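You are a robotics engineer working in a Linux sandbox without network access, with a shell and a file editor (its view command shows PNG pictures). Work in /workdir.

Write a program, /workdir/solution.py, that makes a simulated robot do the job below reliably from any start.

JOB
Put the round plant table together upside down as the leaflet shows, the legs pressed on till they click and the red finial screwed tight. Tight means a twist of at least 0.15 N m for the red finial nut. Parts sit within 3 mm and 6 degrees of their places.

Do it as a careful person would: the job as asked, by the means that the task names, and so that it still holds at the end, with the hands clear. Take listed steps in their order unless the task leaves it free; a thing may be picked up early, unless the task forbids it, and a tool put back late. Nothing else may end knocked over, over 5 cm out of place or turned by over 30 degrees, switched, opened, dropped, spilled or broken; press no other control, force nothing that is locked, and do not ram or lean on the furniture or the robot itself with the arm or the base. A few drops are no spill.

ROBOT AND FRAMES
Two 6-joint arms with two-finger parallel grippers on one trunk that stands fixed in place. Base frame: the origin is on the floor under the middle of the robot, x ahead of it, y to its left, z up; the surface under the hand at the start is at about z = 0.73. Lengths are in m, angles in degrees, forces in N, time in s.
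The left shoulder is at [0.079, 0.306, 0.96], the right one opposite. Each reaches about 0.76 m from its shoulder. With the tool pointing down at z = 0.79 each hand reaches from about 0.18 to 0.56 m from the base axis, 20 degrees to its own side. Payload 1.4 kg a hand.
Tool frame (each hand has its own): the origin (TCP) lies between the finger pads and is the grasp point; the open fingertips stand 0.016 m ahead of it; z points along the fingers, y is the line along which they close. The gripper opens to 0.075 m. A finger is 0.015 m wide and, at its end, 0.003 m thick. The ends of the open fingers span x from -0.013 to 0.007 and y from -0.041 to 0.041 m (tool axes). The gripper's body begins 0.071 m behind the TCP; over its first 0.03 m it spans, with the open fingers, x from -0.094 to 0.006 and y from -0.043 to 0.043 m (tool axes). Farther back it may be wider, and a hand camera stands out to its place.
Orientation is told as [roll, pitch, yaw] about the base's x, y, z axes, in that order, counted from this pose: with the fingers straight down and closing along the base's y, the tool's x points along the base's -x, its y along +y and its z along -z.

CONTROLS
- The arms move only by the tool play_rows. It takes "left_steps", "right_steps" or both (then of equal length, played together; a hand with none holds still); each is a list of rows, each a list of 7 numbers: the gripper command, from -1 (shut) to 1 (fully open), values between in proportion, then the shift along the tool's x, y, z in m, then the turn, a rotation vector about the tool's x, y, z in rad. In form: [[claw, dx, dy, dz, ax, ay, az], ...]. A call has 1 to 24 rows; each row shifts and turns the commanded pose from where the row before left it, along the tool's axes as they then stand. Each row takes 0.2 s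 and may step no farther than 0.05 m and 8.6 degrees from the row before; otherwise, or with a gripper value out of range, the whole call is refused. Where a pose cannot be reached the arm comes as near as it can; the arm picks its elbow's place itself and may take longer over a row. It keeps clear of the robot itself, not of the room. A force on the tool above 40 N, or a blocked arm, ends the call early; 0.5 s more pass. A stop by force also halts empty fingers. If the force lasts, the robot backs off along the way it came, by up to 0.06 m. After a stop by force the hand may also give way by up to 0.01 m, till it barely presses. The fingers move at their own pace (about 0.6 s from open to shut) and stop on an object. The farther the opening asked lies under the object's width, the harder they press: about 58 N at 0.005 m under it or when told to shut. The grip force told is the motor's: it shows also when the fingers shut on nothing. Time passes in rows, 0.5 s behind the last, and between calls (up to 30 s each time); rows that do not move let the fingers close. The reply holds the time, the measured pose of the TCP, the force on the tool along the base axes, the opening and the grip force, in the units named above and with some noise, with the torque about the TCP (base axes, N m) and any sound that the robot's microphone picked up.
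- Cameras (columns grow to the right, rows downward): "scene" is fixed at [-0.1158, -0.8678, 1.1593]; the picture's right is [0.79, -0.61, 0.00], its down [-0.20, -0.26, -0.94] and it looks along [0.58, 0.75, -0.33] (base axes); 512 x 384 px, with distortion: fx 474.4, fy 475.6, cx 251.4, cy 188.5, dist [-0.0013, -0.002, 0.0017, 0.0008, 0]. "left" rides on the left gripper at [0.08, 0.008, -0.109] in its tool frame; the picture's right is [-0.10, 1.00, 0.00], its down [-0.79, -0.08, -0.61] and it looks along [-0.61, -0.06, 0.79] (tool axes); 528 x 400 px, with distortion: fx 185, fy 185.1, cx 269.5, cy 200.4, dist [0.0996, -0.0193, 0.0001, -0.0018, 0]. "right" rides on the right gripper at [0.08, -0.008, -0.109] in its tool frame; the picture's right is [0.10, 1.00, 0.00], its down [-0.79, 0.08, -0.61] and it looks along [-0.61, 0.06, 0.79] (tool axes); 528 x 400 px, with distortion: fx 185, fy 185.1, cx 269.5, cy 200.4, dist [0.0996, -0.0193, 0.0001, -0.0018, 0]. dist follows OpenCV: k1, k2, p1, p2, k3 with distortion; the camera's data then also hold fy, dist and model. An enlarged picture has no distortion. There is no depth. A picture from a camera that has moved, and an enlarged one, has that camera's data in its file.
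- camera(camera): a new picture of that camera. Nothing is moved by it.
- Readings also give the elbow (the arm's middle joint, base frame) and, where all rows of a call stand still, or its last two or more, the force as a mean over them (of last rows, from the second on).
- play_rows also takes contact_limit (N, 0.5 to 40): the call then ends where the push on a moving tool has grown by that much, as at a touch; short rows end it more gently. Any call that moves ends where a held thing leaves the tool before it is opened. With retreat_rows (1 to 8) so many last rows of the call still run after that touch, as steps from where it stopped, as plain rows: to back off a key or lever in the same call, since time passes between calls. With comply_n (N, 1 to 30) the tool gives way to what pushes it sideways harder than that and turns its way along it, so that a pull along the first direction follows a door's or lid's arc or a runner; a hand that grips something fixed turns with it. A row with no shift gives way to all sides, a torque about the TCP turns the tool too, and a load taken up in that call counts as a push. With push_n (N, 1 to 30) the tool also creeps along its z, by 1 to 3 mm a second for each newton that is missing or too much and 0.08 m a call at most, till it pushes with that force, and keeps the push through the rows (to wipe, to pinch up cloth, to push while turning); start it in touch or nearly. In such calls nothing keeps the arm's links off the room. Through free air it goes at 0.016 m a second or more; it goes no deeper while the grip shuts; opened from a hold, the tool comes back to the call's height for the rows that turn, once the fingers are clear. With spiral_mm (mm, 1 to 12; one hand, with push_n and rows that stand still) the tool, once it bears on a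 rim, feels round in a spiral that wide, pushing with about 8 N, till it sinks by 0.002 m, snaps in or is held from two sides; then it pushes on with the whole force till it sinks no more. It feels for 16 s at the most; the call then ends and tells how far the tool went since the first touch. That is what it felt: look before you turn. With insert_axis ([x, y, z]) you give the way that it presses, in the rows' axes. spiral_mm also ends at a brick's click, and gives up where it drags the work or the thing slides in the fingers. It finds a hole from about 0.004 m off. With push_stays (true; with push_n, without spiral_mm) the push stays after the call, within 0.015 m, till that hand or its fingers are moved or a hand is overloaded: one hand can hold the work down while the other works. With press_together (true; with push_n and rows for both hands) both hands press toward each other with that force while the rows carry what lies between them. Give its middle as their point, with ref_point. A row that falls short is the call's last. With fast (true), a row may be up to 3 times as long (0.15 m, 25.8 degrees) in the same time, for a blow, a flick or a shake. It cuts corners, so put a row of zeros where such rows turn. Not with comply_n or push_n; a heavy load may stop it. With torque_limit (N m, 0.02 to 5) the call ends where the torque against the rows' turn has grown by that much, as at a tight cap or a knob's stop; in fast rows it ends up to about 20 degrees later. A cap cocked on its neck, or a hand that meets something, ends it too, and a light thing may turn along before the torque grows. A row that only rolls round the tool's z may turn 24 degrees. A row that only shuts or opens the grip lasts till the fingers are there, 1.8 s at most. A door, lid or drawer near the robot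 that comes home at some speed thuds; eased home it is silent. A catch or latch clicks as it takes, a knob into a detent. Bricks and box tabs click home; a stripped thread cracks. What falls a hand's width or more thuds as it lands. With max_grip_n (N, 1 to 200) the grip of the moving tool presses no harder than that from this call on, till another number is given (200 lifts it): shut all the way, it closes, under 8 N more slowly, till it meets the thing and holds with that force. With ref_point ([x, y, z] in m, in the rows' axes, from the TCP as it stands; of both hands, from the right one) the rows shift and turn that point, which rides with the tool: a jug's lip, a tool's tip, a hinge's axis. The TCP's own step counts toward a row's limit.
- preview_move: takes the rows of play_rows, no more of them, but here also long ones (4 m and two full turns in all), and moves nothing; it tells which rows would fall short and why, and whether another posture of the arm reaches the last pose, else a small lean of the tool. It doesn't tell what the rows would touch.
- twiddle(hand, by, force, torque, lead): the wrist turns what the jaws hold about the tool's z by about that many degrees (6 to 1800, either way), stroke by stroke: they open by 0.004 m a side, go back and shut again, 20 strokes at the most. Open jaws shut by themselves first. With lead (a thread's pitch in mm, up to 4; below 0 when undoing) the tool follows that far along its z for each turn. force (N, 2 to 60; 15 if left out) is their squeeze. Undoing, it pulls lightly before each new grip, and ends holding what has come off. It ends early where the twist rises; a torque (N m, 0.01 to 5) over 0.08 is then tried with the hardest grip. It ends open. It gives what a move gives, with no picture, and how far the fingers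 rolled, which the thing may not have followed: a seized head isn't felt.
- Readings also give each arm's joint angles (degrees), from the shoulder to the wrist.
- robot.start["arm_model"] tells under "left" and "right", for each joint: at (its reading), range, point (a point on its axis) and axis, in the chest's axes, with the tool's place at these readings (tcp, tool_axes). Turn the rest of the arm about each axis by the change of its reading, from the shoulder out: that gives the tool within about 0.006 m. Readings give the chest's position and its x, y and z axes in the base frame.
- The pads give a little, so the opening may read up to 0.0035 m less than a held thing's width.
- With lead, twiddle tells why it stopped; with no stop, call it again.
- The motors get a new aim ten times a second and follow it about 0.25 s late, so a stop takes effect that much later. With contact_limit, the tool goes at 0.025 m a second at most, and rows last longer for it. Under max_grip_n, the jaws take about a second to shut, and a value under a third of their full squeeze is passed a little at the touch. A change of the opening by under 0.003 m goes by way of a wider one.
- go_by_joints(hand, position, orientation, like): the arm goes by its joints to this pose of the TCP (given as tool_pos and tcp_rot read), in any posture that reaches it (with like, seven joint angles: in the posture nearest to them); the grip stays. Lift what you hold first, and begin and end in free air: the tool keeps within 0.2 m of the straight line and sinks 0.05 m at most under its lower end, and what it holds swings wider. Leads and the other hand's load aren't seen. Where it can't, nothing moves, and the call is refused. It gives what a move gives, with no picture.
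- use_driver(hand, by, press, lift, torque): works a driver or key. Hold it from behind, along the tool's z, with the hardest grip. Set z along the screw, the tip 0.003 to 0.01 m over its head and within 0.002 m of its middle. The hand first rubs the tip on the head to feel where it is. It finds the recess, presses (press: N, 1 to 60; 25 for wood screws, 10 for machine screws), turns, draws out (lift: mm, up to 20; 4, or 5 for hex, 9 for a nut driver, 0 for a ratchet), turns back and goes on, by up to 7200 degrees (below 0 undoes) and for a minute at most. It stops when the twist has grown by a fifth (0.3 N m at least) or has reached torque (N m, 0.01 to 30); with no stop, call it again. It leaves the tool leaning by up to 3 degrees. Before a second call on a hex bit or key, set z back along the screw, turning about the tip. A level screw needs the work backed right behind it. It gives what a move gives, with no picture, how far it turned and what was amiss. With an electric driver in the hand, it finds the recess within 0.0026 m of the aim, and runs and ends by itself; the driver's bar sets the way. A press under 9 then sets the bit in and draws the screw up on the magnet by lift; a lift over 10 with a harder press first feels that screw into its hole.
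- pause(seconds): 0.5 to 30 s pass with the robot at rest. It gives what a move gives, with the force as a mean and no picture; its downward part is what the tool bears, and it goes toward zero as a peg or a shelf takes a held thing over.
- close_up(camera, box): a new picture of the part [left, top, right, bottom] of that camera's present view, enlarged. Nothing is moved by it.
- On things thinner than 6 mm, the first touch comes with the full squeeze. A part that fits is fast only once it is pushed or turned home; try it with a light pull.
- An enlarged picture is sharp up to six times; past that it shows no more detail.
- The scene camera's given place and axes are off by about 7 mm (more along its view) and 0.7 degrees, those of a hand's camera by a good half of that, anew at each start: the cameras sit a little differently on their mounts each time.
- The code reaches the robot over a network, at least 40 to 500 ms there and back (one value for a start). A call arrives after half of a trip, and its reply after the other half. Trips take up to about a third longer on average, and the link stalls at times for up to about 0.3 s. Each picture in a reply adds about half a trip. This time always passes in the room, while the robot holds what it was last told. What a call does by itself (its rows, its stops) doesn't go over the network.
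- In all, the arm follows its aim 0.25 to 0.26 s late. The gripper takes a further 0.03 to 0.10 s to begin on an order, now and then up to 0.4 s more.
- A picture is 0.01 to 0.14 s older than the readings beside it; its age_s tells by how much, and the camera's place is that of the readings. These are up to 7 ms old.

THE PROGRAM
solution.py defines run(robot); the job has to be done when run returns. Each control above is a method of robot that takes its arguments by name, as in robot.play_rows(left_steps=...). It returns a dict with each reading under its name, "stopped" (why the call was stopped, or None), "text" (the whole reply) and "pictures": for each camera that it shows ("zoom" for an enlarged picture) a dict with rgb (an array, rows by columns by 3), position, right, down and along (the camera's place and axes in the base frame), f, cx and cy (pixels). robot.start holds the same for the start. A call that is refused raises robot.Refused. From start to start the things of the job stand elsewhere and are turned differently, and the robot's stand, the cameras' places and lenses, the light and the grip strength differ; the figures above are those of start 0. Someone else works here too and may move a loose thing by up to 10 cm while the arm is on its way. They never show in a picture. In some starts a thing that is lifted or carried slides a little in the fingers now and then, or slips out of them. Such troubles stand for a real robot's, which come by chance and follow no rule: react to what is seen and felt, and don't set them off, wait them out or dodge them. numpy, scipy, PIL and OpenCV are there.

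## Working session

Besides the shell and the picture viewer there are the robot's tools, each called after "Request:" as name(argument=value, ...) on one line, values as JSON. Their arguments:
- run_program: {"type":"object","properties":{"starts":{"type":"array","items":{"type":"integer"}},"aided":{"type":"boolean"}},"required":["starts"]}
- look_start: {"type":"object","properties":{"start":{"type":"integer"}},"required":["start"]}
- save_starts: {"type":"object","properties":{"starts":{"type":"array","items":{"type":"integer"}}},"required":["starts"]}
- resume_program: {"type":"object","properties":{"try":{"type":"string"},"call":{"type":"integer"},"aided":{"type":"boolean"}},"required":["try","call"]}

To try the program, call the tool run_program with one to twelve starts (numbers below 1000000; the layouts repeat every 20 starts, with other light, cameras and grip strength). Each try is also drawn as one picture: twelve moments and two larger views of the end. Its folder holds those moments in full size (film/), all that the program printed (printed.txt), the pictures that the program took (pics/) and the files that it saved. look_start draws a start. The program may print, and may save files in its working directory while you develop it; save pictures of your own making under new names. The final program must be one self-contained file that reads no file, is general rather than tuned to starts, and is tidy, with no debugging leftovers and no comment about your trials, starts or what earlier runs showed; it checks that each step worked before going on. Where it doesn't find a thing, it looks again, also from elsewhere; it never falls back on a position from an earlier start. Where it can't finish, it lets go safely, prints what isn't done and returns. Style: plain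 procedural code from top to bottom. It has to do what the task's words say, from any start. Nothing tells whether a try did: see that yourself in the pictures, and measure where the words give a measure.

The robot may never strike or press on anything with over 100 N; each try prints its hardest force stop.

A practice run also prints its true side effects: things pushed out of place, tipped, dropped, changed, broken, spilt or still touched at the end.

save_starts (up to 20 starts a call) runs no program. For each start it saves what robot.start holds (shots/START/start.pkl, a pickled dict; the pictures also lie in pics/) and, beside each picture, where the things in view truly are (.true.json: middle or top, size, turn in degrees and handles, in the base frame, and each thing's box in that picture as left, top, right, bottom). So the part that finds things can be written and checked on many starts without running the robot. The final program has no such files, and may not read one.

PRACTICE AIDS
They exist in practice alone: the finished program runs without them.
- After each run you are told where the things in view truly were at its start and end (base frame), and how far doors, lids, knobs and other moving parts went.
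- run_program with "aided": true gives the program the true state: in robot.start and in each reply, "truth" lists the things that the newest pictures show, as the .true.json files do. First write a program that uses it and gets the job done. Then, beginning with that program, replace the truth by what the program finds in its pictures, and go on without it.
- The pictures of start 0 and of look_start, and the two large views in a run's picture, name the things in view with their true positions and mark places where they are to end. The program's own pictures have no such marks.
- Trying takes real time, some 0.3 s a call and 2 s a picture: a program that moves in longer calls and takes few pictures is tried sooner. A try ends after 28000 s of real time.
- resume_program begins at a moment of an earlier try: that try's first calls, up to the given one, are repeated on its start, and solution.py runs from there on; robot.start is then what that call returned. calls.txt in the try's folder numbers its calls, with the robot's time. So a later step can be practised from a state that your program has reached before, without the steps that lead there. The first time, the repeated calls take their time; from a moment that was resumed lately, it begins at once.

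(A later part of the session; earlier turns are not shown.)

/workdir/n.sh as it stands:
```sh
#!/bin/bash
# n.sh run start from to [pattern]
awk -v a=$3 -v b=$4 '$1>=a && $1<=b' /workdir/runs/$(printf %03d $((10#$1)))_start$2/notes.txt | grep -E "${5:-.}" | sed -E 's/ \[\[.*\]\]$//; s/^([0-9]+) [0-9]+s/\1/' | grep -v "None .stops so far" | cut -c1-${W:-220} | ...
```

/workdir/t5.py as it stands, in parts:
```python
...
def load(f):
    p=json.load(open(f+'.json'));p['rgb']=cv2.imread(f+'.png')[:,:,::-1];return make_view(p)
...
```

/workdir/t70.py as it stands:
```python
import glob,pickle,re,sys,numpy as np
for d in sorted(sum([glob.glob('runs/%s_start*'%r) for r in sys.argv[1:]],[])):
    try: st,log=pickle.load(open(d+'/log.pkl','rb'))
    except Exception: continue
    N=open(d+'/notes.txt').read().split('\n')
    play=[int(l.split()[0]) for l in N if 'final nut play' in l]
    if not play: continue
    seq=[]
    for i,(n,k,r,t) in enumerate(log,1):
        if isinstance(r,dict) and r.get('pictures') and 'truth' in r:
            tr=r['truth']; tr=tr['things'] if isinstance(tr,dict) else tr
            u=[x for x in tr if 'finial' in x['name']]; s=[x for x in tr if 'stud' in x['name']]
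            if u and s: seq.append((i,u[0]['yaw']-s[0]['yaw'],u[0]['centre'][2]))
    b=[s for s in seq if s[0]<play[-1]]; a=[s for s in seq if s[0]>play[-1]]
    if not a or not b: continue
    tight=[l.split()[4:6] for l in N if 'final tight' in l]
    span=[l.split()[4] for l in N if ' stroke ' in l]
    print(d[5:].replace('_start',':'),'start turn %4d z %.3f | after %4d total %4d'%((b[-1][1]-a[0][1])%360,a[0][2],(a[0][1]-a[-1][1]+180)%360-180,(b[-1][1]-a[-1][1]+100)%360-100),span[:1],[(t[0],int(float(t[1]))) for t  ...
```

Request:
run_program(starts=[245,225,265,248,249,250,251,252,253,254], aided=true)

```text
start 245: the program ran to its end; ended at 1336 s after 793 calls; force stops 0; side effects: none; picture: runs/040_start245/film.png
truly, at the start (base frame, m): walnut apron rail middle [0.316, -0.319, 0.736], turned -77.0 degrees; walnut bun foot middle [0.45, 0.151, 0.749], turned 176.0 degrees; walnut apron rail middle [0.625, -0.477, 0.754], turned 47.0 degrees; walnut bun foot middle [0.468, 0.353, 0.74], turned -105.0 degrees; walnut apron rail middle [0.682, -0.332, 0.736], turned 77.0 degrees; walnut bun foot middle [0.529, 0.117, 0.749], turned 118.0 degrees; walnut apron rail middle [0.517, -0.268, 0.754], turned -108.0 degrees; walnut bun foot middle [0.673, 0.018, 0.74], turned -103.0 degrees; stretcher with the stud middle [0.47, -0.355, 0.756], turned -90.0 degrees; stretcher with the middle hole middle [0.405, -0.355, 0.753], turned -90.0 degrees; turned table leg middle [0.59, 0.265, 0.817], turned -90.0 degrees; turned table leg middle [0.59, 0.203, 0.817], turned -90.0 degrees; turned table leg middle [0.59, 0.141, 0.817], turned -90.0 degrees; turned table leg middle [0.59, 0.079, 0.817], turned -90.0 degrees; red finial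 nut middle [0.318, 0.092, 0.739], turned 46.0 degrees; yellow cloth middle [0.66, 0.429, 0.746], its own corners [[0.647, 0.525, 0.731], [0.575, 0.428, 0.731], [0.647, 0.339, 0.738], [0.756, 0.505, 0.732]], 30% lying open
truly, at the end (base frame, m): walnut apron rail middle [0.565, -0.091, 0.77], turned 90.0 degrees; walnut bun foot middle [0.565, -0.031, 0.912], turned 131.0 degrees; walnut apron rail middle [0.505, -0.15, 0.77], turned 0.0 degrees; walnut bun foot middle [0.565, -0.151, 0.912], turned -35.0 degrees; walnut apron rail middle [0.445, -0.091, 0.77], turned -90.0 degrees; walnut bun foot middle [0.445, -0.15, 0.912], turned 121.0 degrees; walnut apron rail middle [0.505, -0.031, 0.77], turned -180.0 degrees; walnut bun foot middle [0.445, -0.03, 0.912], turned -157.0 degrees; stretcher with the stud middle [0.505, -0.091, 0.9], turned 45.0 degrees; stretcher with the middle hole middle [0.505, -0.091, 0.896], turned 135.0 degrees; turned table leg middle [0.565, -0.151, 0.833], turned -122.0 degrees; turned table leg middle [0.565, -0.031, 0.833], turned -149.0 degrees; turned table leg middle [0.445, -0.15, 0.833], turned -153.0 degrees; turned table leg middle [0.445, -0.03, 0.833], turned -90.0 degrees; red finial nut middle [0.505, -0.091, 0.911], turned 173.0 degrees
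Setback: the fingers missed the rail
Setback: the leg slipped out of the fingers
Setback: no grip leads the nut to its place
Setback: the nut is not seen where it was
Setback: the foot slipped out of the fingers
The table is put together.
calls 793 pics 186 real 1959 cpu 178 MB 310

start 225: the program ran to its end; ended at 1548 s after 848 calls; force stops 0; side effects: none; picture: runs/040_start225/film.png
truly, at the start (base frame, m): walnut apron rail middle [0.316, -0.319, 0.736], turned -77.0 degrees; walnut bun foot middle [0.45, 0.151, 0.749], turned 176.0 degrees; walnut apron rail middle [0.625, -0.477, 0.754], turned 47.0 degrees; walnut bun foot middle [0.468, 0.353, 0.74], turned -105.0 degrees; walnut apron rail middle [0.682, -0.332, 0.736], turned 77.0 degrees; walnut bun foot middle [0.529, 0.117, 0.749], turned 118.0 degrees; walnut apron rail middle [0.517, -0.268, 0.754], turned -108.0 degrees; walnut bun foot middle [0.673, 0.018, 0.74], turned -103.0 degrees; stretcher with the stud middle [0.47, -0.355, 0.756], turned -90.0 degrees; stretcher with the middle hole middle [0.405, -0.355, 0.753], turned -90.0 degrees; turned table leg middle [0.59, 0.265, 0.817], turned -90.0 degrees; turned table leg middle [0.59, 0.203, 0.817], turned -90.0 degrees; turned table leg middle [0.59, 0.141, 0.817], turned -90.0 degrees; turned table leg middle [0.59, 0.079, 0.817], turned -90.0 degrees; red finial nut middle [0.318, 0.092, 0.739], turned 46.0 degrees; round plant table top middle [0.505, -0.09, 0.755], turned -90.0 degrees
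truly, at the end (base frame, m): walnut apron rail middle [0.566, -0.092, 0.77], turned 90.0 degrees; walnut bun foot middle [0.567, -0.031, 0.912], turned -153.0 degrees; walnut apron rail middle [0.506, -0.151, 0.77], turned -1.0 degrees; walnut bun foot middle [0.566, -0.151, 0.912], turned -48.0 degrees; walnut apron rail middle [0.446, -0.09, 0.77], turned -91.0 degrees; walnut bun foot middle [0.446, -0.151, 0.912], turned 115.0 degrees; walnut apron rail middle [0.507, -0.031, 0.77], turned -180.0 degrees; walnut bun foot middle [0.446, -0.031, 0.912], turned -163.0 degrees; stretcher with the stud middle [0.507, -0.091, 0.9], turned 45.0 degrees; stretcher with the middle hole middle [0.507, -0.091, 0.896], turned 135.0 degrees; turned table leg middle [0.566, -0.151, 0.833], turned -166.0 degrees; turned table leg middle [0.566, -0.031, 0.833], turned -76.0 degrees; turned table leg middle [0.446, -0.151, 0.833], turned -92.0 degrees; turned table leg middle [0.446, -0.031, 0.833], turned -91.0 degrees; red finial nut middle [0.507, -0.091, 0.911], turned -112.0 degrees
Setback: the fingers missed the rail
Setback: the lower slipped out of the fingers
Setback: the lower is not seen where it was
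Setback: no grip leads the nut to its place
Setback: no grip leads the nut to its place
Setback: no grip leads the nut to its place
Setback: the foot is not seen where it was
The table is put together.
calls 848 pics 205 real 2507 cpu 276 MB 334

start 265: the program ran to its end; ended at 1436 s after 749 calls; force stops 0; side effects: none; picture: runs/040_start265/film.png
truly, at the start (base frame, m): walnut apron rail middle [0.316, -0.319, 0.736], turned -77.0 degrees; walnut bun foot middle [0.45, 0.151, 0.749], turned 176.0 degrees; walnut apron rail middle [0.625, -0.477, 0.754], turned 47.0 degrees; walnut bun foot middle [0.468, 0.353, 0.74], turned -105.0 degrees; walnut apron rail middle [0.682, -0.332, 0.736], turned 77.0 degrees; walnut bun foot middle [0.529, 0.117, 0.749], turned 118.0 degrees; walnut apron rail middle [0.517, -0.268, 0.754], turned -108.0 degrees; walnut bun foot middle [0.673, 0.018, 0.74], turned -103.0 degrees; stretcher with the stud middle [0.47, -0.355, 0.756], turned -90.0 degrees; stretcher with the middle hole middle [0.405, -0.355, 0.753], turned -90.0 degrees; turned table leg middle [0.59, 0.265, 0.817], turned -90.0 degrees; turned table leg middle [0.59, 0.203, 0.817], turned -90.0 degrees; turned table leg middle [0.59, 0.141, 0.817], turned -90.0 degrees; turned table leg middle [0.59, 0.079, 0.817], turned -90.0 degrees; red finial nut middle [0.318, 0.092, 0.739], turned 46.0 degrees; round plant table top middle [0.505, -0.09, 0.755], turned -90.0 degrees
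truly, at the end (base frame, m): walnut apron rail middle [0.566, -0.091, 0.77], turned 90.0 degrees; walnut bun foot middle [0.567, -0.032, 0.912], turned 160.0 degrees; walnut apron rail middle [0.505, -0.151, 0.77], turned -1.0 degrees; walnut bun foot middle [0.565, -0.152, 0.912], turned 18.0 degrees; walnut apron rail middle [0.446, -0.09, 0.77], turned -91.0 degrees; walnut bun foot middle [0.445, -0.151, 0.912], turned 132.0 degrees; walnut apron rail middle [0.507, -0.031, 0.77], turned 180.0 degrees; walnut bun foot middle [0.446, -0.03, 0.912], turned -105.0 degrees; stretcher with the stud middle [0.506, -0.091, 0.9], turned 44.0 degrees; stretcher with the middle hole middle [0.506, -0.091, 0.896], turned 134.0 degrees; turned table leg middle [0.565, -0.152, 0.833], turned -78.0 degrees; turned table leg middle [0.566, -0.032, 0.833], turned -76.0 degrees; turned table leg middle [0.445, -0.15, 0.833], turned -76.0 degrees; turned table leg middle [0.446, -0.03, 0.833], turned -91.0 degrees; red finial nut middle [0.506, -0.091, 0.911], turned -147.0 degrees
Setback: the fingers missed the rail
Setback: the nut is not down and tight
The table is put together.
calls 749 pics 157 real 2194 cpu 158 MB 275

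start 248: the program ran to its end; ended at 936 s after 543 calls; force stops 0; side effects: none; picture: runs/040_start248/film.png
truly, at the start (base frame, m): walnut apron rail middle [0.567, -0.496, 0.752], turned 123.0 degrees; walnut bun foot middle [0.366, 0.287, 0.749], turned -121.0 degrees; walnut apron rail middle [0.339, -0.407, 0.754], turned 90.0 degrees; walnut bun foot middle [0.361, 0.392, 0.74], turned 60.0 degrees; walnut apron rail middle [0.574, -0.367, 0.751], turned -11.0 degrees; walnut bun foot middle [0.259, 0.162, 0.749], turned -79.0 degrees; walnut apron rail middle [0.551, -0.332, 0.754], turned -180.0 degrees; walnut bun foot middle [0.334, 0.073, 0.749], turned 98.0 degrees; stretcher with the stud middle [0.37, -0.355, 0.756], turned -90.0 degrees; stretcher with the middle hole middle [0.305, -0.355, 0.753], turned -90.0 degrees; turned table leg middle [0.49, 0.265, 0.817], turned -90.0 degrees; turned table leg middle [0.49, 0.203, 0.817], turned -90.0 degrees; turned table leg middle [0.49, 0.141, 0.817], turned -90.0 degrees; turned table leg middle [0.49, 0.079, 0.817], turned -90.0 degrees; red finial nut middle [0.6, 0.221, 0.739], turned -141.0 degrees; round plant table top middle [0.405, -0.09, 0.755], turned -90.0 degrees
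truly, at the end (base frame, m): walnut apron rail middle [0.346, -0.09, 0.77], turned -90.0 degrees; walnut bun foot middle [0.346, -0.149, 0.912], turned -92.0 degrees; walnut apron rail middle [0.466, -0.091, 0.77], turned -91.0 degrees; walnut bun foot middle [0.466, -0.03, 0.912], turned 89.0 degrees; walnut apron rail middle [0.406, -0.15, 0.77], turned 0.0 degrees; walnut bun foot middle [0.465, -0.15, 0.912], turned -153.0 degrees; walnut apron rail middle [0.406, -0.03, 0.77], turned 180.0 degrees; walnut bun foot middle [0.346, -0.029, 0.912], turned 127.0 degrees; stretcher with the stud middle [0.406, -0.09, 0.9], turned 44.0 degrees; stretcher with the middle hole middle [0.406, -0.089, 0.896], turned -46.0 degrees; turned table leg middle [0.465, -0.15, 0.833], turned -91.0 degrees; turned table leg middle [0.345, -0.149, 0.833], turned -76.0 degrees; turned table leg middle [0.466, -0.03, 0.833], turned -90.0 degrees; turned table leg middle [0.346, -0.029, 0.833], turned 116.0 degrees; red finial nut middle [0.406, -0.09, 0.911], turned -130.0 degrees
The table is put together.
calls 543 pics 123 real 1316 cpu 89 MB 261

start 249: the program ran to its end; ended at 977 s after 511 calls; force stops 0; side effects: none; picture: runs/040_start249/film.png
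truly, at the start (base frame, m): walnut apron rail middle [0.458, 0.103, 0.754], turned 137.0 degrees; walnut bun foot middle [0.316, 0.555, 0.749], turned -14.0 degrees; walnut apron rail middle [0.546, 0.155, 0.754], turned -89.0 degrees; walnut bun foot middle [0.578, 0.513, 0.74], turned -109.0 degrees; walnut apron rail middle [0.266, 0.095, 0.754], turned -95.0 degrees; walnut bun foot middle [0.433, 0.617, 0.749], turned -31.0 degrees; walnut apron rail middle [0.429, -0.039, 0.754], turned -84.0 degrees; walnut bun foot middle [0.28, 0.627, 0.749], turned 4.0 degrees; stretcher with the stud middle [0.219, 0.154, 0.739], turned -90.0 degrees; stretcher with the middle hole middle [0.567, -0.008, 0.746], turned -29.0 degrees; turned table leg middle [0.49, 0.715, 0.817], turned -90.0 degrees; turned table leg middle [0.49, 0.653, 0.817], turned -90.0 degrees; turned table leg middle [0.49, 0.591, 0.817], turned -90.0 degrees; turned table leg middle [0.49, 0.529, 0.817], turned -90.0 degrees; red finial nut middle [0.216, 0.58, 0.739], turned -140.0 degrees; round plant table top middle [0.405, 0.36, 0.755], turned -90.0 degrees
truly, at the end (base frame, m): walnut apron rail middle [0.405, 0.419, 0.77], turned -180.0 degrees; walnut bun foot middle [0.465, 0.419, 0.912], turned -105.0 degrees; walnut apron rail middle [0.405, 0.3, 0.77], turned 0.0 degrees; walnut bun foot middle [0.345, 0.3, 0.912], turned -109.0 degrees; walnut apron rail middle [0.465, 0.359, 0.77], turned -90.0 degrees; walnut bun foot middle [0.344, 0.419, 0.912], turned -31.0 degrees; walnut apron rail middle [0.344, 0.36, 0.77], turned 90.0 degrees; walnut bun foot middle [0.465, 0.299, 0.912], turned -146.0 degrees; stretcher with the stud middle [0.405, 0.36, 0.9], turned 44.0 degrees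; stretcher with the middle hole middle [0.404, 0.36, 0.896], turned -45.0 degrees; turned table leg middle [0.345, 0.3, 0.833], turned -91.0 degrees; turned table leg middle [0.345, 0.42, 0.833], turned -90.0 degrees; turned table leg middle [0.465, 0.3, 0.833], turned -90.0 degrees; turned table leg middle [0.465, 0.42, 0.833], turned -90.0 degrees; red finial nut middle [0.405, 0.36, 0.911], turned 144.0 degrees; round plant table top middle [0.405, 0.36, 0.755], turned -90.0 degrees
The table is put together.
calls 511 pics 120 real 1422 cpu 69 MB 237

start 250: the program ran to its end; ended at 938 s after 515 calls; force stops 0; side effects: none; picture: runs/040_start250/film.png
truly, at the start (base frame, m): walnut apron rail middle [0.424, -0.305, 0.754], turned -80.0 degrees; walnut bun foot middle [0.297, 0.187, 0.749], turned 85.0 degrees; walnut apron rail middle [0.567, -0.505, 0.751], turned -28.0 degrees; walnut bun foot middle [0.578, 0.242, 0.74], turned -5.0 degrees; walnut apron rail middle [0.227, -0.332, 0.75], turned -38.0 degrees; walnut bun foot middle [0.579, 0.111, 0.74], turned -61.0 degrees; walnut apron rail middle [0.603, -0.375, 0.745], turned 84.0 degrees; walnut bun foot middle [0.353, 0.283, 0.749], turned -129.0 degrees; stretcher with the stud middle [0.37, -0.355, 0.756], turned -90.0 degrees; stretcher with the middle hole middle [0.305, -0.355, 0.753], turned -90.0 degrees; turned table leg middle [0.49, 0.265, 0.817], turned -90.0 degrees; turned table leg middle [0.49, 0.203, 0.817], turned -90.0 degrees; turned table leg middle [0.49, 0.141, 0.817], turned -90.0 degrees; turned table leg middle [0.49, 0.079, 0.817], turned -90.0 degrees; red finial nut middle [0.226, 0.0, 0.739], turned -175.0 degrees; round plant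 table top middle [0.405, -0.09, 0.755], turned -90.0 degrees
truly, at the end (base frame, m): walnut apron rail middle [0.404, -0.029, 0.77], turned -180.0 degrees; walnut bun foot middle [0.464, -0.149, 0.912], turned 85.0 degrees; walnut apron rail middle [0.404, -0.149, 0.77], turned 0.0 degrees; walnut bun foot middle [0.464, -0.029, 0.912], turned -66.0 degrees; walnut apron rail middle [0.464, -0.089, 0.77], turned -90.0 degrees; walnut bun foot middle [0.344, -0.029, 0.912], turned -61.0 degrees; walnut apron rail middle [0.344, -0.089, 0.77], turned 90.0 degrees; walnut bun foot middle [0.344, -0.149, 0.912], turned -98.0 degrees; stretcher with the stud middle [0.404, -0.089, 0.9], turned 45.0 degrees; stretcher with the middle hole middle [0.405, -0.089, 0.896], turned -45.0 degrees; turned table leg middle [0.464, -0.149, 0.833], turned -135.0 degrees; turned table leg middle [0.344, -0.149, 0.833], turned -165.0 degrees; turned table leg middle [0.464, -0.029, 0.833], turned 135.0 degrees; turned table leg middle [0.344, -0.029, 0.833], turned -91.0 degrees; red finial nut middle [0.404, -0.089, 0.911], turned 169.0 degrees; yellow cloth middle [0.56, 0.429, 0.746], its own corners [[0.547, 0.525, 0.731], [0.475, 0.428, 0.731], [0.547, 0.339, 0.738], [0.656, 0.505, 0.732]], 30% lying open
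The table is put together.
calls 515 pics 122 real 1284 cpu 76 MB 248

start 251: the program ran to its end; ended at 818 s after 551 calls; force stops 0; side effects: none; picture: runs/040_start251/film.png
truly, at the start (base frame, m): walnut apron rail middle [0.211, -0.339, 0.745], turned -98.0 degrees; walnut bun foot middle [0.394, 0.224, 0.749], turned -53.0 degrees; walnut apron rail middle [0.485, -0.448, 0.754], turned 87.0 degrees; walnut bun foot middle [0.475, 0.336, 0.74], turned 177.0 degrees; walnut apron rail middle [0.552, -0.328, 0.754], turned 175.0 degrees; walnut bun foot middle [0.58, 0.007, 0.74], turned -62.0 degrees; walnut apron rail middle [0.573, -0.466, 0.751], turned 175.0 degrees; walnut bun foot middle [0.276, 0.247, 0.749], turned -47.0 degrees; stretcher with the stud middle [0.37, -0.355, 0.756], turned -90.0 degrees; stretcher with the middle hole middle [0.305, -0.355, 0.753], turned -90.0 degrees; turned table leg middle [0.49, 0.265, 0.817], turned -90.0 degrees; turned table leg middle [0.49, 0.203, 0.817], turned -90.0 degrees; turned table leg middle [0.49, 0.141, 0.817], turned -90.0 degrees; turned table leg middle [0.49, 0.079, 0.817], turned -90.0 degrees; red finial nut middle [0.584, -0.04, 0.739], turned 179.0 degrees; yellow cloth middle [0.56, 0.429, 0.746], its own corners [[0.547, 0.525, 0.731], [0.475, 0.428, 0.731], [0.547, 0.339, 0.738], [0.656, 0.505, 0.732]], 30% lying open
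truly, at the end (base frame, m): walnut apron rail middle [0.463, -0.089, 0.77], turned -90.0 degrees; walnut bun foot middle [0.343, -0.148, 0.912], turned 152.0 degrees; walnut apron rail middle [0.403, -0.028, 0.77], turned 180.0 degrees; walnut bun foot middle [0.463, -0.029, 0.912], turned -167.0 degrees; walnut apron rail middle [0.403, -0.149, 0.77], turned 179.0 degrees; walnut bun foot middle [0.343, -0.028, 0.912], turned -61.0 degrees; walnut apron rail middle [0.343, -0.088, 0.77], turned -90.0 degrees; walnut bun foot middle [0.463, -0.149, 0.912], turned -153.0 degrees; stretcher with the stud middle [0.403, -0.088, 0.9], turned 44.0 degrees; stretcher with the middle hole middle [0.403, -0.088, 0.896], turned -46.0 degrees; turned table leg middle [0.463, -0.149, 0.833], turned -90.0 degrees; turned table leg middle [0.343, -0.148, 0.833], turned -120.0 degrees; turned table leg middle [0.463, -0.029, 0.833], turned 165.0 degrees; turned table leg middle [0.343, -0.028, 0.833], turned -92.0 degrees; red finial nut middle [0.403, -0.088, 0.911], turned -171.0 degrees
The table is put together.
calls 551 pics 134 real 1174 cpu 96 MB 259

start 252: the program ran to its end; ended at 990 s after 669 calls; force stops 0; side effects: none; picture: runs/040_start252/film.png
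truly, at the start (base frame, m): walnut apron rail middle [0.49, -0.32, 0.754], turned -114.0 degrees; walnut bun foot middle [0.42, 0.227, 0.749], turned 143.0 degrees; walnut apron rail middle [0.337, -0.359, 0.745], turned -85.0 degrees; walnut bun foot middle [0.43, 0.324, 0.743], turned -70.0 degrees; walnut apron rail middle [0.721, -0.381, 0.745], turned -144.0 degrees; walnut bun foot middle [0.489, 0.244, 0.749], turned -140.0 degrees; walnut apron rail middle [0.525, -0.465, 0.754], turned 0.0 degrees; walnut bun foot middle [0.673, 0.178, 0.74], turned -165.0 degrees; stretcher with the stud middle [0.384, -0.244, 0.748], turned 177.0 degrees; stretcher with the middle hole middle [0.397, -0.381, 0.753], turned 85.0 degrees; turned table leg middle [0.59, 0.265, 0.817], turned -90.0 degrees; turned table leg middle [0.59, 0.203, 0.817], turned -90.0 degrees; turned table leg middle [0.59, 0.141, 0.817], turned -90.0 degrees; turned table leg middle [0.59, 0.079, 0.817], turned -90.0 degrees; red finial nut middle [0.486, 0.365, 0.739], turned -147.0 degrees; round plant table top middle [0.505, -0.09, 0.755], turned -90.0 degrees
truly, at the end (base frame, m): walnut apron rail middle [0.505, -0.031, 0.77], turned 180.0 degrees; walnut bun foot middle [0.564, -0.151, 0.912], turned 53.0 degrees; walnut apron rail middle [0.564, -0.092, 0.77], turned 89.0 degrees; walnut bun foot middle [0.565, -0.032, 0.912], turned -165.0 degrees; walnut apron rail middle [0.444, -0.091, 0.77], turned -91.0 degrees; walnut bun foot middle [0.444, -0.151, 0.912], turned -95.0 degrees; walnut apron rail middle [0.504, -0.151, 0.77], turned -1.0 degrees; walnut bun foot middle [0.445, -0.031, 0.912], turned 149.0 degrees; stretcher with the stud middle [0.505, -0.091, 0.9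], turned -136.0 degrees; stretcher with the middle hole middle [0.504, -0.091, 0.896], turned -46.0 degrees; turned table leg middle [0.564, -0.151, 0.833], turned -76.0 degrees; turned table leg middle [0.565, -0.031, 0.833], turned -165.0 degrees; turned table leg middle [0.444, -0.151, 0.833], turned -91.0 degrees; turned table leg middle [0.445, -0.031, 0.833], turned -90.0 degrees; red finial nut middle [0.505, -0.091, 0.911], turned 165.0 degrees
The table is put together.
calls 669 pics 136 real 1483 cpu 106 MB 279

start 253: the program ran to its end; ended at 848 s after 569 calls; force stops 0; side effects: none; picture: runs/040_start253/film.png
truly, at the start (base frame, m): walnut apron rail middle [0.58, -0.214, 0.745], turned 81.0 degrees; walnut bun foot middle [0.548, 0.161, 0.749], turned -36.0 degrees; walnut apron rail middle [0.588, -0.427, 0.75], turned -19.0 degrees; walnut bun foot middle [0.572, 0.106, 0.74], turned 104.0 degrees; walnut apron rail middle [0.45, -0.295, 0.754], turned -90.0 degrees; walnut bun foot middle [0.275, 0.131, 0.749], turned 93.0 degrees; walnut apron rail middle [0.214, -0.343, 0.75], turned 27.0 degrees; walnut bun foot middle [0.412, -0.247, 0.749], turned -180.0 degrees; stretcher with the stud middle [0.39, -0.377, 0.753], turned -77.0 degrees; stretcher with the middle hole middle [0.315, -0.341, 0.753], turned -95.0 degrees; turned table leg middle [0.49, 0.265, 0.817], turned -90.0 degrees; turned table leg middle [0.49, 0.203, 0.817], turned -90.0 degrees; turned table leg middle [0.49, 0.141, 0.817], turned -90.0 degrees; turned table leg middle [0.49, 0.079, 0.817], turned -90.0 degrees; round plant table top middle [0.405, -0.09, 0.755], turned -90.0 degrees; plant table parts board middle [0.405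, -0.09, 0.74], turned -90.0 degrees
truly, at the end (base frame, m): walnut apron rail middle [0.405, -0.15, 0.77], turned -180.0 degrees; walnut bun foot middle [0.344, -0.15, 0.912], turned -6.0 degrees; walnut apron rail middle [0.344, -0.09, 0.77], turned 90.0 degrees; walnut bun foot middle [0.344, -0.03, 0.912], turned 59.0 degrees; walnut apron rail middle [0.404, -0.03, 0.77], turned 180.0 degrees; walnut bun foot middle [0.464, -0.15, 0.912], turned 92.0 degrees; walnut apron rail middle [0.464, -0.09, 0.77], turned 90.0 degrees; walnut bun foot middle [0.464, -0.03, 0.912], turned -150.0 degrees; stretcher with the stud middle [0.404, -0.09, 0.9], turned 45.0 degrees; stretcher with the middle hole middle [0.404, -0.09, 0.896], turned -45.0 degrees; turned table leg middle [0.464, -0.15, 0.833], turned 166.0 degrees; turned table leg middle [0.344, -0.15, 0.833], turned 153.0 degrees; turned table leg middle [0.464, -0.03, 0.833], turned -165.0 degrees; turned table leg middle [0.344, -0.03, 0.833], turned -90.0 degrees; red finial nut middle [0.404, -0.09, 0.911], turned -124.0 degrees
The table is put together.
calls 569 pics 131 real 1252 cpu 91 MB 281

start 254: the program ran to its end; ended at 1101 s after 650 calls; force stops 0; side effects: none; picture: runs/040_start254/film.png
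truly, at the start (base frame, m): walnut apron rail middle [0.588, -0.108, 0.736], turned -83.0 degrees; walnut bun foot middle [0.293, 0.091, 0.749], turned 0.0 degrees; walnut apron rail middle [0.249, -0.341, 0.753], turned 128.0 degrees; walnut bun foot middle [0.481, 0.376, 0.74], turned 171.0 degrees; walnut apron rail middle [0.583, 0.021, 0.736], turned 77.0 degrees; walnut bun foot middle [0.353, 0.198, 0.749], turned -91.0 degrees; walnut apron rail middle [0.579, -0.495, 0.736], turned -98.0 degrees; walnut bun foot middle [0.377, 0.095, 0.749], turned -117.0 degrees; stretcher with the stud middle [0.348, -0.337, 0.753], turned 91.0 degrees; stretcher with the middle hole middle [0.22, -0.101, 0.736], turned 79.0 degrees; turned table leg middle [0.49, 0.265, 0.817], turned -90.0 degrees; turned table leg middle [0.49, 0.203, 0.817], turned -90.0 degrees; turned table leg middle [0.49, 0.141, 0.817], turned -90.0 degrees; turned table leg middle [0.49, 0.079, 0.817], turned -90.0 degrees; red finial nut middle [0.279, 0.282, 0.748], turned -139.0 degrees; round plant table top middle [0.405, -0.09, 0.755], turned -90.0 degrees
truly, at the end (base frame, m): walnut apron rail middle [0.404, -0.15, 0.77], turned 180.0 degrees; walnut bun foot middle [0.344, -0.15, 0.912], turned 0.0 degrees; walnut apron rail middle [0.465, -0.091, 0.77], turned -90.0 degrees; walnut bun foot middle [0.465, -0.03, 0.912], turned -143.0 degrees; walnut apron rail middle [0.344, -0.09, 0.77], turned -90.0 degrees; walnut bun foot middle [0.464, -0.151, 0.912], turned -91.0 degrees; walnut apron rail middle [0.405, -0.03, 0.77], turned 0.0 degrees; walnut bun foot middle [0.344, -0.03, 0.912], turned -102.0 degrees; stretcher with the stud middle [0.404, -0.09, 0.9], turned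 -135.0 degrees; stretcher with the middle hole middle [0.404, -0.09, 0.896], turned 135.0 degrees; turned table leg middle [0.464, -0.151, 0.833], turned 166.0 degrees; turned table leg middle [0.344, -0.15, 0.833], turned -75.0 degrees; turned table leg middle [0.465, -0.031, 0.833], turned -60.0 degrees; turned table leg middle [0.345, -0.03, 0.833], turned -90.0 degrees; red finial nut middle [0.404, -0.09, 0.911], turned -124.0 degrees
Setback: the fingers missed the foot
Setback: the foot is not seen where it was
The table is put together.
calls 650 pics 159 real 1663 cpu 186 MB 257
```

```bash
cd /workdir && export OMP_NUM_THREADS=1 && cp -r src src_040; python3 t70.py 040 | sed 's/start turn//'; for s in 245 225 265 248 249 250 251 252 253 254; do W=170 ./n.sh 040 $s 0 2000 'rises|crack'; done;  W=150 ./n.sh 040 265 130 200 '=====|gently|closed|SETBACK|home|plan' | head -30; grep -E "^[0-9]+ .*plan rail" runs/040_start265/notes.txt | cut -c1-200
```

```text
040:225    74 z 0.917 | after  -41 total   33 ['105'] [('True', 2130)]
040:245     0 z 0.917 | after   29 total   29 ['105'] [('True', 2200)]
040:248    60 z 0.917 | after  -27 total   33 ['150'] [('True', 2150)]
040:249   179 z 0.916 | after -148 total   31 ['180'] [('True', 2030)]
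040:250   148 z 0.916 | after -116 total   32 ['180'] [('True', 2050)]
040:251   151 z 0.916 | after -116 total   35 ['150'] [('True', 2040)]
040:252   104 z 0.917 | after  -71 total   33 ['120'] [('True', 2100)]
040:253   149 z 0.916 | after -118 total   31 ['150'] [('True', 2050)]
040:254    14 z 0.917 | after   16 total   30 ['180'] [('True', 2190)]
040:265     0 z 0.917 | after  149 total  149 ['105'] [('False', 2270), ('True', 2330)]
637 rises [0.138 0.242 0.352 0.401]
665 rises [0.352 0.247 0.452 0.374]
594 rises [0.157 0.243 0.372 0.0897 0.0845 0.0261 0.0809 0.0256 0.137 0.109 0.0995 0.192 0.123 0.138 0.0896 0.0881 0.115 0.2 0.153 0.135]
618 rises [0.0671 0.183 0.173 0.335 0.193 0.177 0.207 0.185 0.251 0.226 0.239 0.255 0.262]
433 rises [0.24 0.255 0.264 0.354 0.466]
392 rises [0.269 0.26 0.328 0.248 0.33]
408 rises [0.25 0.287 0.318 0.345 0.412]
441 rises [0.167 0.275 0.306 0.406 0.438]
543 rises [0.242 0.205 0.295 0.301 0.399]
463 rises [0.269 0.3 0.376 0.478]
509 rises [0.207 0.277 0.298 0.351 0.267]
130 plan rail 1.27 1
133   home 0 (-1.7 1.3 -0.9) 0.599
134   home 0 (-3.8 0.9 2.6) 6.95
135   home 1 (-1.3 0.4 -1.3) 1.64
136   home 2 (0.4 0.2 -1.0) 1.15
137   home 3 (-2.3 -1.0 -1.6) 2.64
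138   home 4 (0.5 0.2 -0.5) 1.03
139   home 5 (-1.5 -0.8 -1.0) 1.81
140   home 6 (-1.1 -0.3 -0.8) 1.2
141   home 7 (1.2 0.5 0.0) 1.72
149 ===== rail <669.0 -331.9 735.6 yaw 77.1 tilt 89.9>
149 plan rail 8.13 27
153   home 0 (1.7 -3.3 7.0) 4.92
154   home 1 (1.4 -2.0 5.7) 4.11
155   home 2 (-4.1 -1.7 2.8) 1.25
156   home 3 (-1.4 -2.4 5.6) 2.38
157   home 0 (5.0 -1.0 6.8) 4.29
158   home 1 (-1.6 -0.2 1.1) 0.976
159 gently 0 33
160 closed 0 33.1 [6.9 0.4 9.3|-2.70 -0.50 -0.70]
163 SETBACK the fingers missed the rail
163 ===== rail <669.8 -330.9 735.8 yaw 77.2 tilt 89.5>
163 plan rail 8.67 37
166 plan rail 7.41 19
170   home 0 (1.4 -1.0 6.0) 4.71
171   home 1 (-2.7 -0.7 3.5) 0.77
172   home 0 (-0.5 -0.3 2.4) 1.33
173   home 1 (0.7 -0.2 2.1) 1.2
174   home 2 (-1.0 -1.1 0.1) 0.628
175 gently 29.5 13.6
35 62s plan rail 5.23 6 [[right 37 1.16] [right 52 1.31] [right 52 1.31] [right 37 1.44]]
46 88s plan rail 4.08 11 [[right 54 1.33] [right 52 1.31] [right 37 1.43]]
56 111s plan rail 2.74 2 [[right 53 1.32] [right 37 1.42]]
68 135s plan rail 1.45 1 [[right 39 1.45]]
89 172s plan rail 2.08 2 [[right 14 1.03] [right 14 1.05]]
99 194s plan rail 1.05 1 [[right 14 1.05]]
117 220s plan rail 3.19 2 [[right 38 -8 0 0 1.86] [right 37 1.33]]
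130 243s plan rail 1.27 1 [[right 34 1.27]]
149 269s plan rail 8.13 27 [[right 45 0 -42 4 3.62] [right 45 1.87] [left 52 1.31] [left 37 1.33]]
163 298s plan rail 8.67 37 [[right 45 0 -42 0 4.17] [right 45 1.86] [left 52 1.31] [left 37 1.33]]
166 303s plan rail 7.41 19 [[right 45 0 -42 2 3.12] [right 45 1.64] [left 52 1.31] [left 37 1.33]]
178 329s plan rail 4.48 14 [[right 45 1.83] [left 52 1.31] [left 37 1.33]]
188 353s plan rail 2.64 2 [[left 52 1.31] [left 37 1.33]]
201 382s plan rail 1.31 1 [[left 36 1.31]]
```

```bash
cd /workdir && W=100 H=100 ./n.sh 040 265 400 625 'wind|TEXT|play|press' | sed 's/TEXT play_rows stopped in//' | cut -c1-70; sed -n '565,585p' runs/040_start265/calls.txt | tr '\n' ';'
```

```text
420 press -5 (-0.0 -0.0 -1.0) [(1.3 -1.5 -1.6)] (-3.2 -3.5 3.0)
423 final nut play (-1.1 -2.0 0.7)
433 wind 105 0.102 <-0.4 -0.2 -0.5 yaw -104.3 tilt 0.7>
440 wind 105 0.0935 <-0.4 -2.3 2.1 yaw -104.6 tilt 0.3>
446 wind 105 0.132 <-0.2 -0.2 -1.1 yaw -105.0 tilt 0.4>
453 wind 105 0.0885 <-0.8 -3.4 3.9 yaw -104.5 tilt 0.8>
460 wind 105 0.102 <0.9 1.0 -0.0 yaw -105.0 tilt 0.9>
467 wind 105 0.0965 <0.5 0.0 2.0 yaw -104.4 tilt 0.3>
474 wind 105 0.109 <0.1 0.9 -0.8 yaw -104.9 tilt 0.8>
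481 wind 105 0.0848 <-0.9 -0.1 0.8 yaw -104.2 tilt 0.5>
488 wind 105 0.0841 <-0.5 -0.7 -0.8 yaw -105.1 tilt 0.4>
494 wind 105 0.0434 <0.4 0.3 1.5 yaw -105.0 tilt 0.7>
501 wind 105 0.126 <-0.6 -0.4 0.4 yaw -104.8 tilt 0.4>
508 wind 105 0.0949 <-0.7 -0.5 0.1 yaw -105.1 tilt 0.3>
515 wind 105 0.0753 <-0.5 -0.3 1.1 yaw -104.9 tilt 0.3>
522 wind 105 0.119 <0.0 0.3 -1.6 yaw -104.9 tilt 0.5>
529 wind 105 0.139 <-0.2 0.5 -1.6 yaw -104.8 tilt 1.0>
535 wind 105 0.0726 <-1.7 -1.2 2.1 yaw -104.5 tilt 0.2>
541 wind 105 0.0574 <-0.4 -0.8 0.7 yaw -104.8 tilt 0.1>
548 wind 105 0.154 <-0.7 0.1 -1.2 yaw -104.3 tilt 0.5>
555 wind 105 0.0937 <-0.4 -0.5 -0.2 yaw -104.4 tilt 0.3>
561 wind 105 0.157 <-0.1 -0.6 -0.5 yaw -104.6 tilt 0.4>
567  row 13 (right hand): the torque grew by the amount asked; the com
569 wind 89.7 -0.0266 <-0.3 -0.9 1.6 yaw -89.7 tilt 0.3>
570 wind 93.7 0.253 <0.3 -0.1 0.9 yaw -91.8 tilt 0.1>
571 wind 97.7 0.339 <0.4 -0.2 1.4 yaw -95.5 tilt 0.3>
572 wind 102 0.469 <0.7 0.1 1.3 yaw -99.4 tilt 0.4>
578 wind 4 0.186 <-0.1 -0.5 -0.7 yaw -2.9 tilt 0.2>
579 wind 8 0.181 <0.4 -0.4 -0.8 yaw -7.2 tilt 0.4>
580 wind 12 0.123 <0.3 -0.5 -1.0 yaw -10.9 tilt 0.1>
581 wind 16 0.177 <0.4 -0.5 -0.9 yaw -15.0 tilt 0.3>
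582 wind 20 0.122 <0.4 -0.5 -0.5 yaw -19.1 tilt 0.5>
583 wind 24 0.233 <0.4 -0.6 -0.5 yaw -23.1 tilt 0.4>
584 wind 28 0.206 <0.4 -0.7 -0.9 yaw -26.8 tilt 0.2>
585 wind 32 0.196 <0.5 -0.4 -0.7 yaw -30.8 tilt 0.2>
586 wind 36 0.288 <0.4 -0.6 -0.5 yaw -34.6 tilt 0.3>
587 wind 40 0.219 <0.4 -0.6 -0.8 yaw -38.8 tilt 0.3>
588 wind 44 0.235 <0.2 -0.4 -0.6 yaw -42.5 tilt 0.1>
589 wind 48 0.186 <0.1 -0.8 -1.0 yaw -46.6 tilt 0.2>
590 wind 52 0.185 <0.3 -0.7 -0.6 yaw -50.6 tilt 0.2>
591 wind 56 0.211 <0.4 -0.6 -0.7 yaw -54.6 tilt 0.2>
592 wind 60 0.296 <0.1 -0.8 -0.9 yaw -58.6 tilt 0.3>
593 wind 64 0.249 <0.1 -0.9 -0.5 yaw -62.5 tilt 0.3>
594 wind 68 0.232 <0.3 -0.9 -0.6 yaw -66.5 tilt 0.2>
603  row 3 (right hand): the torque grew by the amount asked; the comm
605 wind 6.99 -0.0118 <-1.6 -0.4 1.1 yaw -7.0 tilt 0.3>
606 wind 11 0.164 <-2.3 0.4 -0.7 yaw -9.9 tilt 0.2>
607 wind 15 0.28 <-1.7 0.8 -0.6 yaw -13.6 tilt 0.2>
608 wind 19 0.269 <-1.6 0.9 -0.6 yaw -17.5 tilt 0.2>
609 wind 23 0.431 <-1.3 0.7 -0.6 yaw -21.0 tilt 0.3>
610 wind 27 0.29 <-1.6 0.6 -0.9 yaw -24.9 tilt 0.3>
611 wind 31 0.274 <-1.4 0.8 -1.1 yaw -29.0 tilt 0.2>
612 wind 35 0.304 <-1.6 0.8 -0.7 yaw -33.0 tilt 0.2>
613 wind 39 0.281 <-0.9 0.7 -0.6 yaw -36.9 tilt 0.4>
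614 wind 43 0.348 <-1.3 1.1 -0.8 yaw -40.6 tilt 0.2>
615 wind 47 0.323 <-1.1 0.6 -1.5 yaw -44.8 tilt 0.3>
616 wind 51 0.336 <-0.8 0.6 -1.2 yaw -48.8 tilt 0.3>
617 wind 55 0.351 <-0.7 0.6 -0.5 yaw -52.5 tilt 0.3>
618 wind 59 0.359 <-0.5 0.7 -0.6 yaw -56.8 tilt 0.6>
565 1101.2 s play_rows;566 1102.6 s play_rows;567 1108.3 s play_rows;568 1109.4 s go_by_joints;569 1110.6 s go_by_joints;570 1111.7 s play_rows;571 1112.8 s play_rows;572 1113.9 s play_rows;573 1115.2 s play_rows;574 1116.9 s play_rows;575 1120.6 s play_rows;576 1121.7 s play_rows;577 1123.1 s play_rows;578 1124.2 s play_rows;579 1125.3 s play_rows;580 1126.4 s play_rows;581 1127.5 s play_rows;582 1129.0 s play_rows;583 1130.3 s play_rows;584 1131.4 s play_rows;585 1132.5 s play_rows;
```

```bash
cd /workdir && for r in "030 201" "032 212" "033 225" "032 236" "031 216" "030 205" "033 224" "040 254" "040 249"; do echo "== $r: $(H=500 ./n.sh $r 0 2000 ' wind' | tail -14 | awk '{printf "%s:%.2f ", $3, $4}')"; done; cat > solution.py <<'E'
import numpy as np, pickle
def nut(robot):
    r = robot.close_up(camera='right', box=[150, 60, 390, 240]); t = r['truth']; t = t['things'] if isinstance(t, dict) else t
    return [(x['name'][-5:], x['yaw'], x['tilt'], x['centre'], x['foot_top_z']) for x in t if 'finial' in x['name'] or 'stretcher' in x['name']]
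def run(robot):
    st, log = pickle.load(open('/workdir/runs/040_start265/log.pkl', 'rb'))
    print(nut(robot))
    for i in range(570, 595):
        n, k, r, t = log[i - 1]
        q = getattr(robot, n)(**k)
        print(i, q['right_ft_torque'], q['right_wrist_force'], q['right_opening'], nut(robot) if i < 581 or i % 6 == 0 else '')
    print(q['text'], q['truth'].keys() if isinstance(q.get('truth'), dict) else '')
E
```

```text
== 030 201: 180:0.03 180:0.08 180:0.09 180:0.03 180:0.10 180:0.06 180:0.05 180:0.07 180:0.05 180:0.08 180:0.17 10.9:-0.01 14.9:0.21 18.9:0.42 
== 032 212: 120:0.09 120:0.15 120:0.11 120:0.12 120:0.14 120:0.11 120:0.11 98.2:-0.01 102:0.27 106:0.22 110:0.23 114:0.19 118:0.20 4:0.47 
== 033 225: 105:0.06 105:0.13 105:0.07 105:0.05 73:-0.03 77:0.20 81:0.20 85:0.18 89:0.21 93:0.14 97:0.20 101:0.21 4:0.34 8:0.47 
== 032 236: 150:0.09 150:0.05 150:0.13 150:0.10 150:0.10 150:0.08 150:0.09 150:0.13 150:0.06 150:0.08 150:0.10 83.7:-0.03 87.7:0.31 91.7:0.34 
== 031 216: 150:0.09 150:0.09 150:0.08 150:0.06 150:0.05 150:0.10 150:0.11 150:0.08 150:0.10 150:0.08 150:0.10 86.2:0.03 90.2:0.43 94.2:0.36 
== 030 205: 105:0.07 105:0.10 105:0.07 105:0.17 105:0.11 105:0.14 105:0.10 105:0.12 105:0.09 105:0.06 105:0.25 2.48:-0.05 6.48:0.44 10.5:0.23 
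== 033 224: 180:0.09 153:0.00 157:0.14 161:0.22 165:0.26 169:0.25 173:0.22 177:0.24 4:0.11 8:0.21 12:0.18 6.24:0.03 10.2:0.33 14.2:0.34 
== 040 254: 180:0.09 180:0.03 180:0.05 180:0.07 180:0.08 180:0.05 180:0.03 180:0.18 11.4:-0.05 15.4:0.27 19.4:0.34 23.4:0.36 27.4:0.42 31.4:0.33 
== 040 249: 180:0.10 180:0.09 180:0.09 180:0.05 180:0.07 180:0.01 180:0.05 180:0.04 27.3:-0.02 31.3:0.34 35.3:0.33 39.3:0.39 43.3:0.32 47.3:0.40 
```

Request:
resume_program(try="040_start265", call=569, aided=true)

```text
start 265: the program ran to its end; ended at 1151 s after 40 calls; force stops 0; side effects: stand finial is still touched; picture: runs/041_start265/film.png
truly, at the start (base frame, m): walnut apron rail middle [0.316, -0.319, 0.736], turned -77.0 degrees; walnut bun foot middle [0.45, 0.151, 0.749], turned 176.0 degrees; walnut apron rail middle [0.625, -0.477, 0.754], turned 47.0 degrees; walnut bun foot middle [0.468, 0.353, 0.74], turned -105.0 degrees; walnut apron rail middle [0.682, -0.332, 0.736], turned 77.0 degrees; walnut bun foot middle [0.529, 0.117, 0.749], turned 118.0 degrees; walnut apron rail middle [0.517, -0.268, 0.754], turned -108.0 degrees; walnut bun foot middle [0.673, 0.018, 0.74], turned -103.0 degrees; stretcher with the stud middle [0.47, -0.355, 0.756], turned -90.0 degrees; stretcher with the middle hole middle [0.405, -0.355, 0.753], turned -90.0 degrees; turned table leg middle [0.59, 0.265, 0.817], turned -90.0 degrees; turned table leg middle [0.59, 0.203, 0.817], turned -90.0 degrees; turned table leg middle [0.59, 0.141, 0.817], turned -90.0 degrees; turned table leg middle [0.59, 0.079, 0.817], turned -90.0 degrees; red finial nut middle [0.318, 0.092, 0.739], turned 46.0 degrees; round plant table top middle [0.505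, -0.09, 0.755], turned -90.0 degrees
truly, at the end (base frame, m): walnut apron rail middle [0.563, -0.094, 0.77], turned 87.0 degrees; walnut bun foot middle [0.45, 0.151, 0.749], turned 176.0 degrees; walnut apron rail middle [0.499, -0.15, 0.77], turned -4.0 degrees; walnut bun foot middle [0.468, 0.353, 0.74], turned -105.0 degrees; walnut apron rail middle [0.443, -0.087, 0.77], turned -94.0 degrees; walnut bun foot middle [0.529, 0.117, 0.749], turned 118.0 degrees; walnut apron rail middle [0.507, -0.031, 0.77], turned 177.0 degrees; walnut bun foot middle [0.673, 0.018, 0.74], turned -103.0 degrees; stretcher with the stud middle [0.503, -0.09, 0.9], turned 41.0 degrees; stretcher with the middle hole middle [0.503, -0.091, 0.896], turned 131.0 degrees; turned table leg middle [0.559, -0.154, 0.833], turned -81.0 degrees; turned table leg middle [0.567, -0.035, 0.833], turned -79.0 degrees; turned table leg middle [0.439, -0.147, 0.833], turned -79.0 degrees; turned table leg middle [0.447, -0.027, 0.833], turned -94.0 degrees; red finial nut middle [0.503, -0.09, 0.911], turned -50.0 degrees; round plant table top middle [0.503, -0.091, 0.755], turned -94.0 degrees
1, 0.896], [0.89, 0.902]), ('l nut', -27.0, 0, [0.505, -0.091, 0.911], [0.902, 0.92])]
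579 [0.04, 0.39, 0.53] [8.4, 1.8, 7.7] 0.0235 [(' stud', 44.0, 0, [0.506, -0.091, 0.9], [0.89, 0.91]), (' hole', 134.0, 0, [0.505, -0.091, 0.896], [0.89, 0.902]), ('l nut', -30.0, 0, [0.506, -0.091, 0.911], [0.902, 0.92])]
580 [0.09, 0.26, 0.5] [5.2, 0.3, 8.7] 0.0236 [(' stud', 44.0, 0, [0.506, -0.091, 0.9], [0.89, 0.91]), (' hole', 134.0, 0, [0.505, -0.091, 0.896], [0.89, 0.902]), ('l nut', -34.0, 0, [0.506, -0.091, 0.911], [0.902, 0.92])]
581 [0.12, 0.2, 0.61] [7.8, 0.5, 7.9] 0.0236 
582 [0.04, 0.3, 0.72] [7.4, 0.9, 9.4] 0.0236 [(' stud', 44.0, 0, [0.506, -0.091, 0.9], [0.89, 0.91]), (' hole', 134.0, 0, [0.505, -0.091, 0.896], [0.89, 0.902]), ('l nut', -41.0, 0, [0.506, -0.091, 0.911], [0.902, 0.92])]
583 [0.04, 0.05, 0.61] [3.4, 0.0, 6.0] 0.0236 
584 [0.02, 0.11, 0.65] [4.2, 0.2, 7.8] 0.0236 
585 [0.04, 0.08, 0.63] [1.2, -1.6, 7.1] 0.0238 
586 [0.02, 0.02, 0.5] [2.9, -0.1, 5.8] 0.0239 
587 [-0.02, 0.02, 0.37] [2.7, 1.1, 6.9] 0.0236 
588 [-0.03, 0.06, 0.31] [5.7, 1.5, 5.9] 0.0235 [(' stud', 43.0, 0, [0.505, -0.091, 0.9], [0.89, 0.91]), (' hole', 133.0, 0, [0.505, -0.091, 0.896], [0.89, 0.902]), ('l nut', -47.0, 0, [0.505, -0.091, 0.911], [0.902, 0.92])]
589 [-0.02, 0.03, 0.4] [3.0, 0.2, 5.9] 0.0235 
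590 [0.05, -0.06, 0.56] [1.3, -0.8, 4.0] 0.0235 
591 [0.04, 0.03, 0.65] [-0.6, -0.9, 2.2] 0.0236 
592 [0.13, -0.14, 0.59] [-5.2, -4.3, 5.0] 0.0236 
593 [0.07, 0.02, 0.51] [-0.5, -0.4, 6.2] 0.0238 
594 [0.06, -0.03, 0.45] [-2.9, -2.8, 5.2] 0.0238 [(' stud', 41.0, 0, [0.503, -0.09, 0.9], [0.89, 0.909]), (' hole', 131.0, 0, [0.503, -0.091, 0.896], [0.89, 0.902]), ('l nut', -50.0, 0, [0.503, -0.09, 0.911], [0.902, 0.92])]
clock: 1150.6
left_tool_pos: [0.1879, 0.4843, 1.002]
left_tcp_rot: [0.2, 0.0, 55.6]
left_wrist_force: [-0.7, -0.4, 0.2]
left_ft_torque: [0.01, 0.01, -0.01]
left_opening: 0.0377
left_grip_force: 0.1
left_joint angles: [-55.2, -0.7, 0.0, 100.3, 80.4, 90.2, 0.5]
left_elbow: [0.0699, 0.3139, 1.224]
right_tool_pos: [0.5014, -0.0911, 0.9171]
right_tcp_rot: [0.6, -21.7, 7.9]
right_wrist_force: [-2.9, -2.8, 5.2]
right_ft_torque: [0.06, -0.03, 0.45]
right_opening: 0.0238
right_grip_force: 57.0
right_joint angles: [25.9, 39.9, 0.0, 65.1, 54.1, 96.0, 16.8]
right_elbow: [0.2301, -0.217, 1.1621]
right joints allow a turn about the tool's z of: [100.0, -140.0]
chest position: [-0.0002, -0.0001, 0.9601]
chest axes: [[1.0, 0.0, 0.0001], [0.0, 1.0, 0.0], [-0.0001, 0.0, 1.0]]
```

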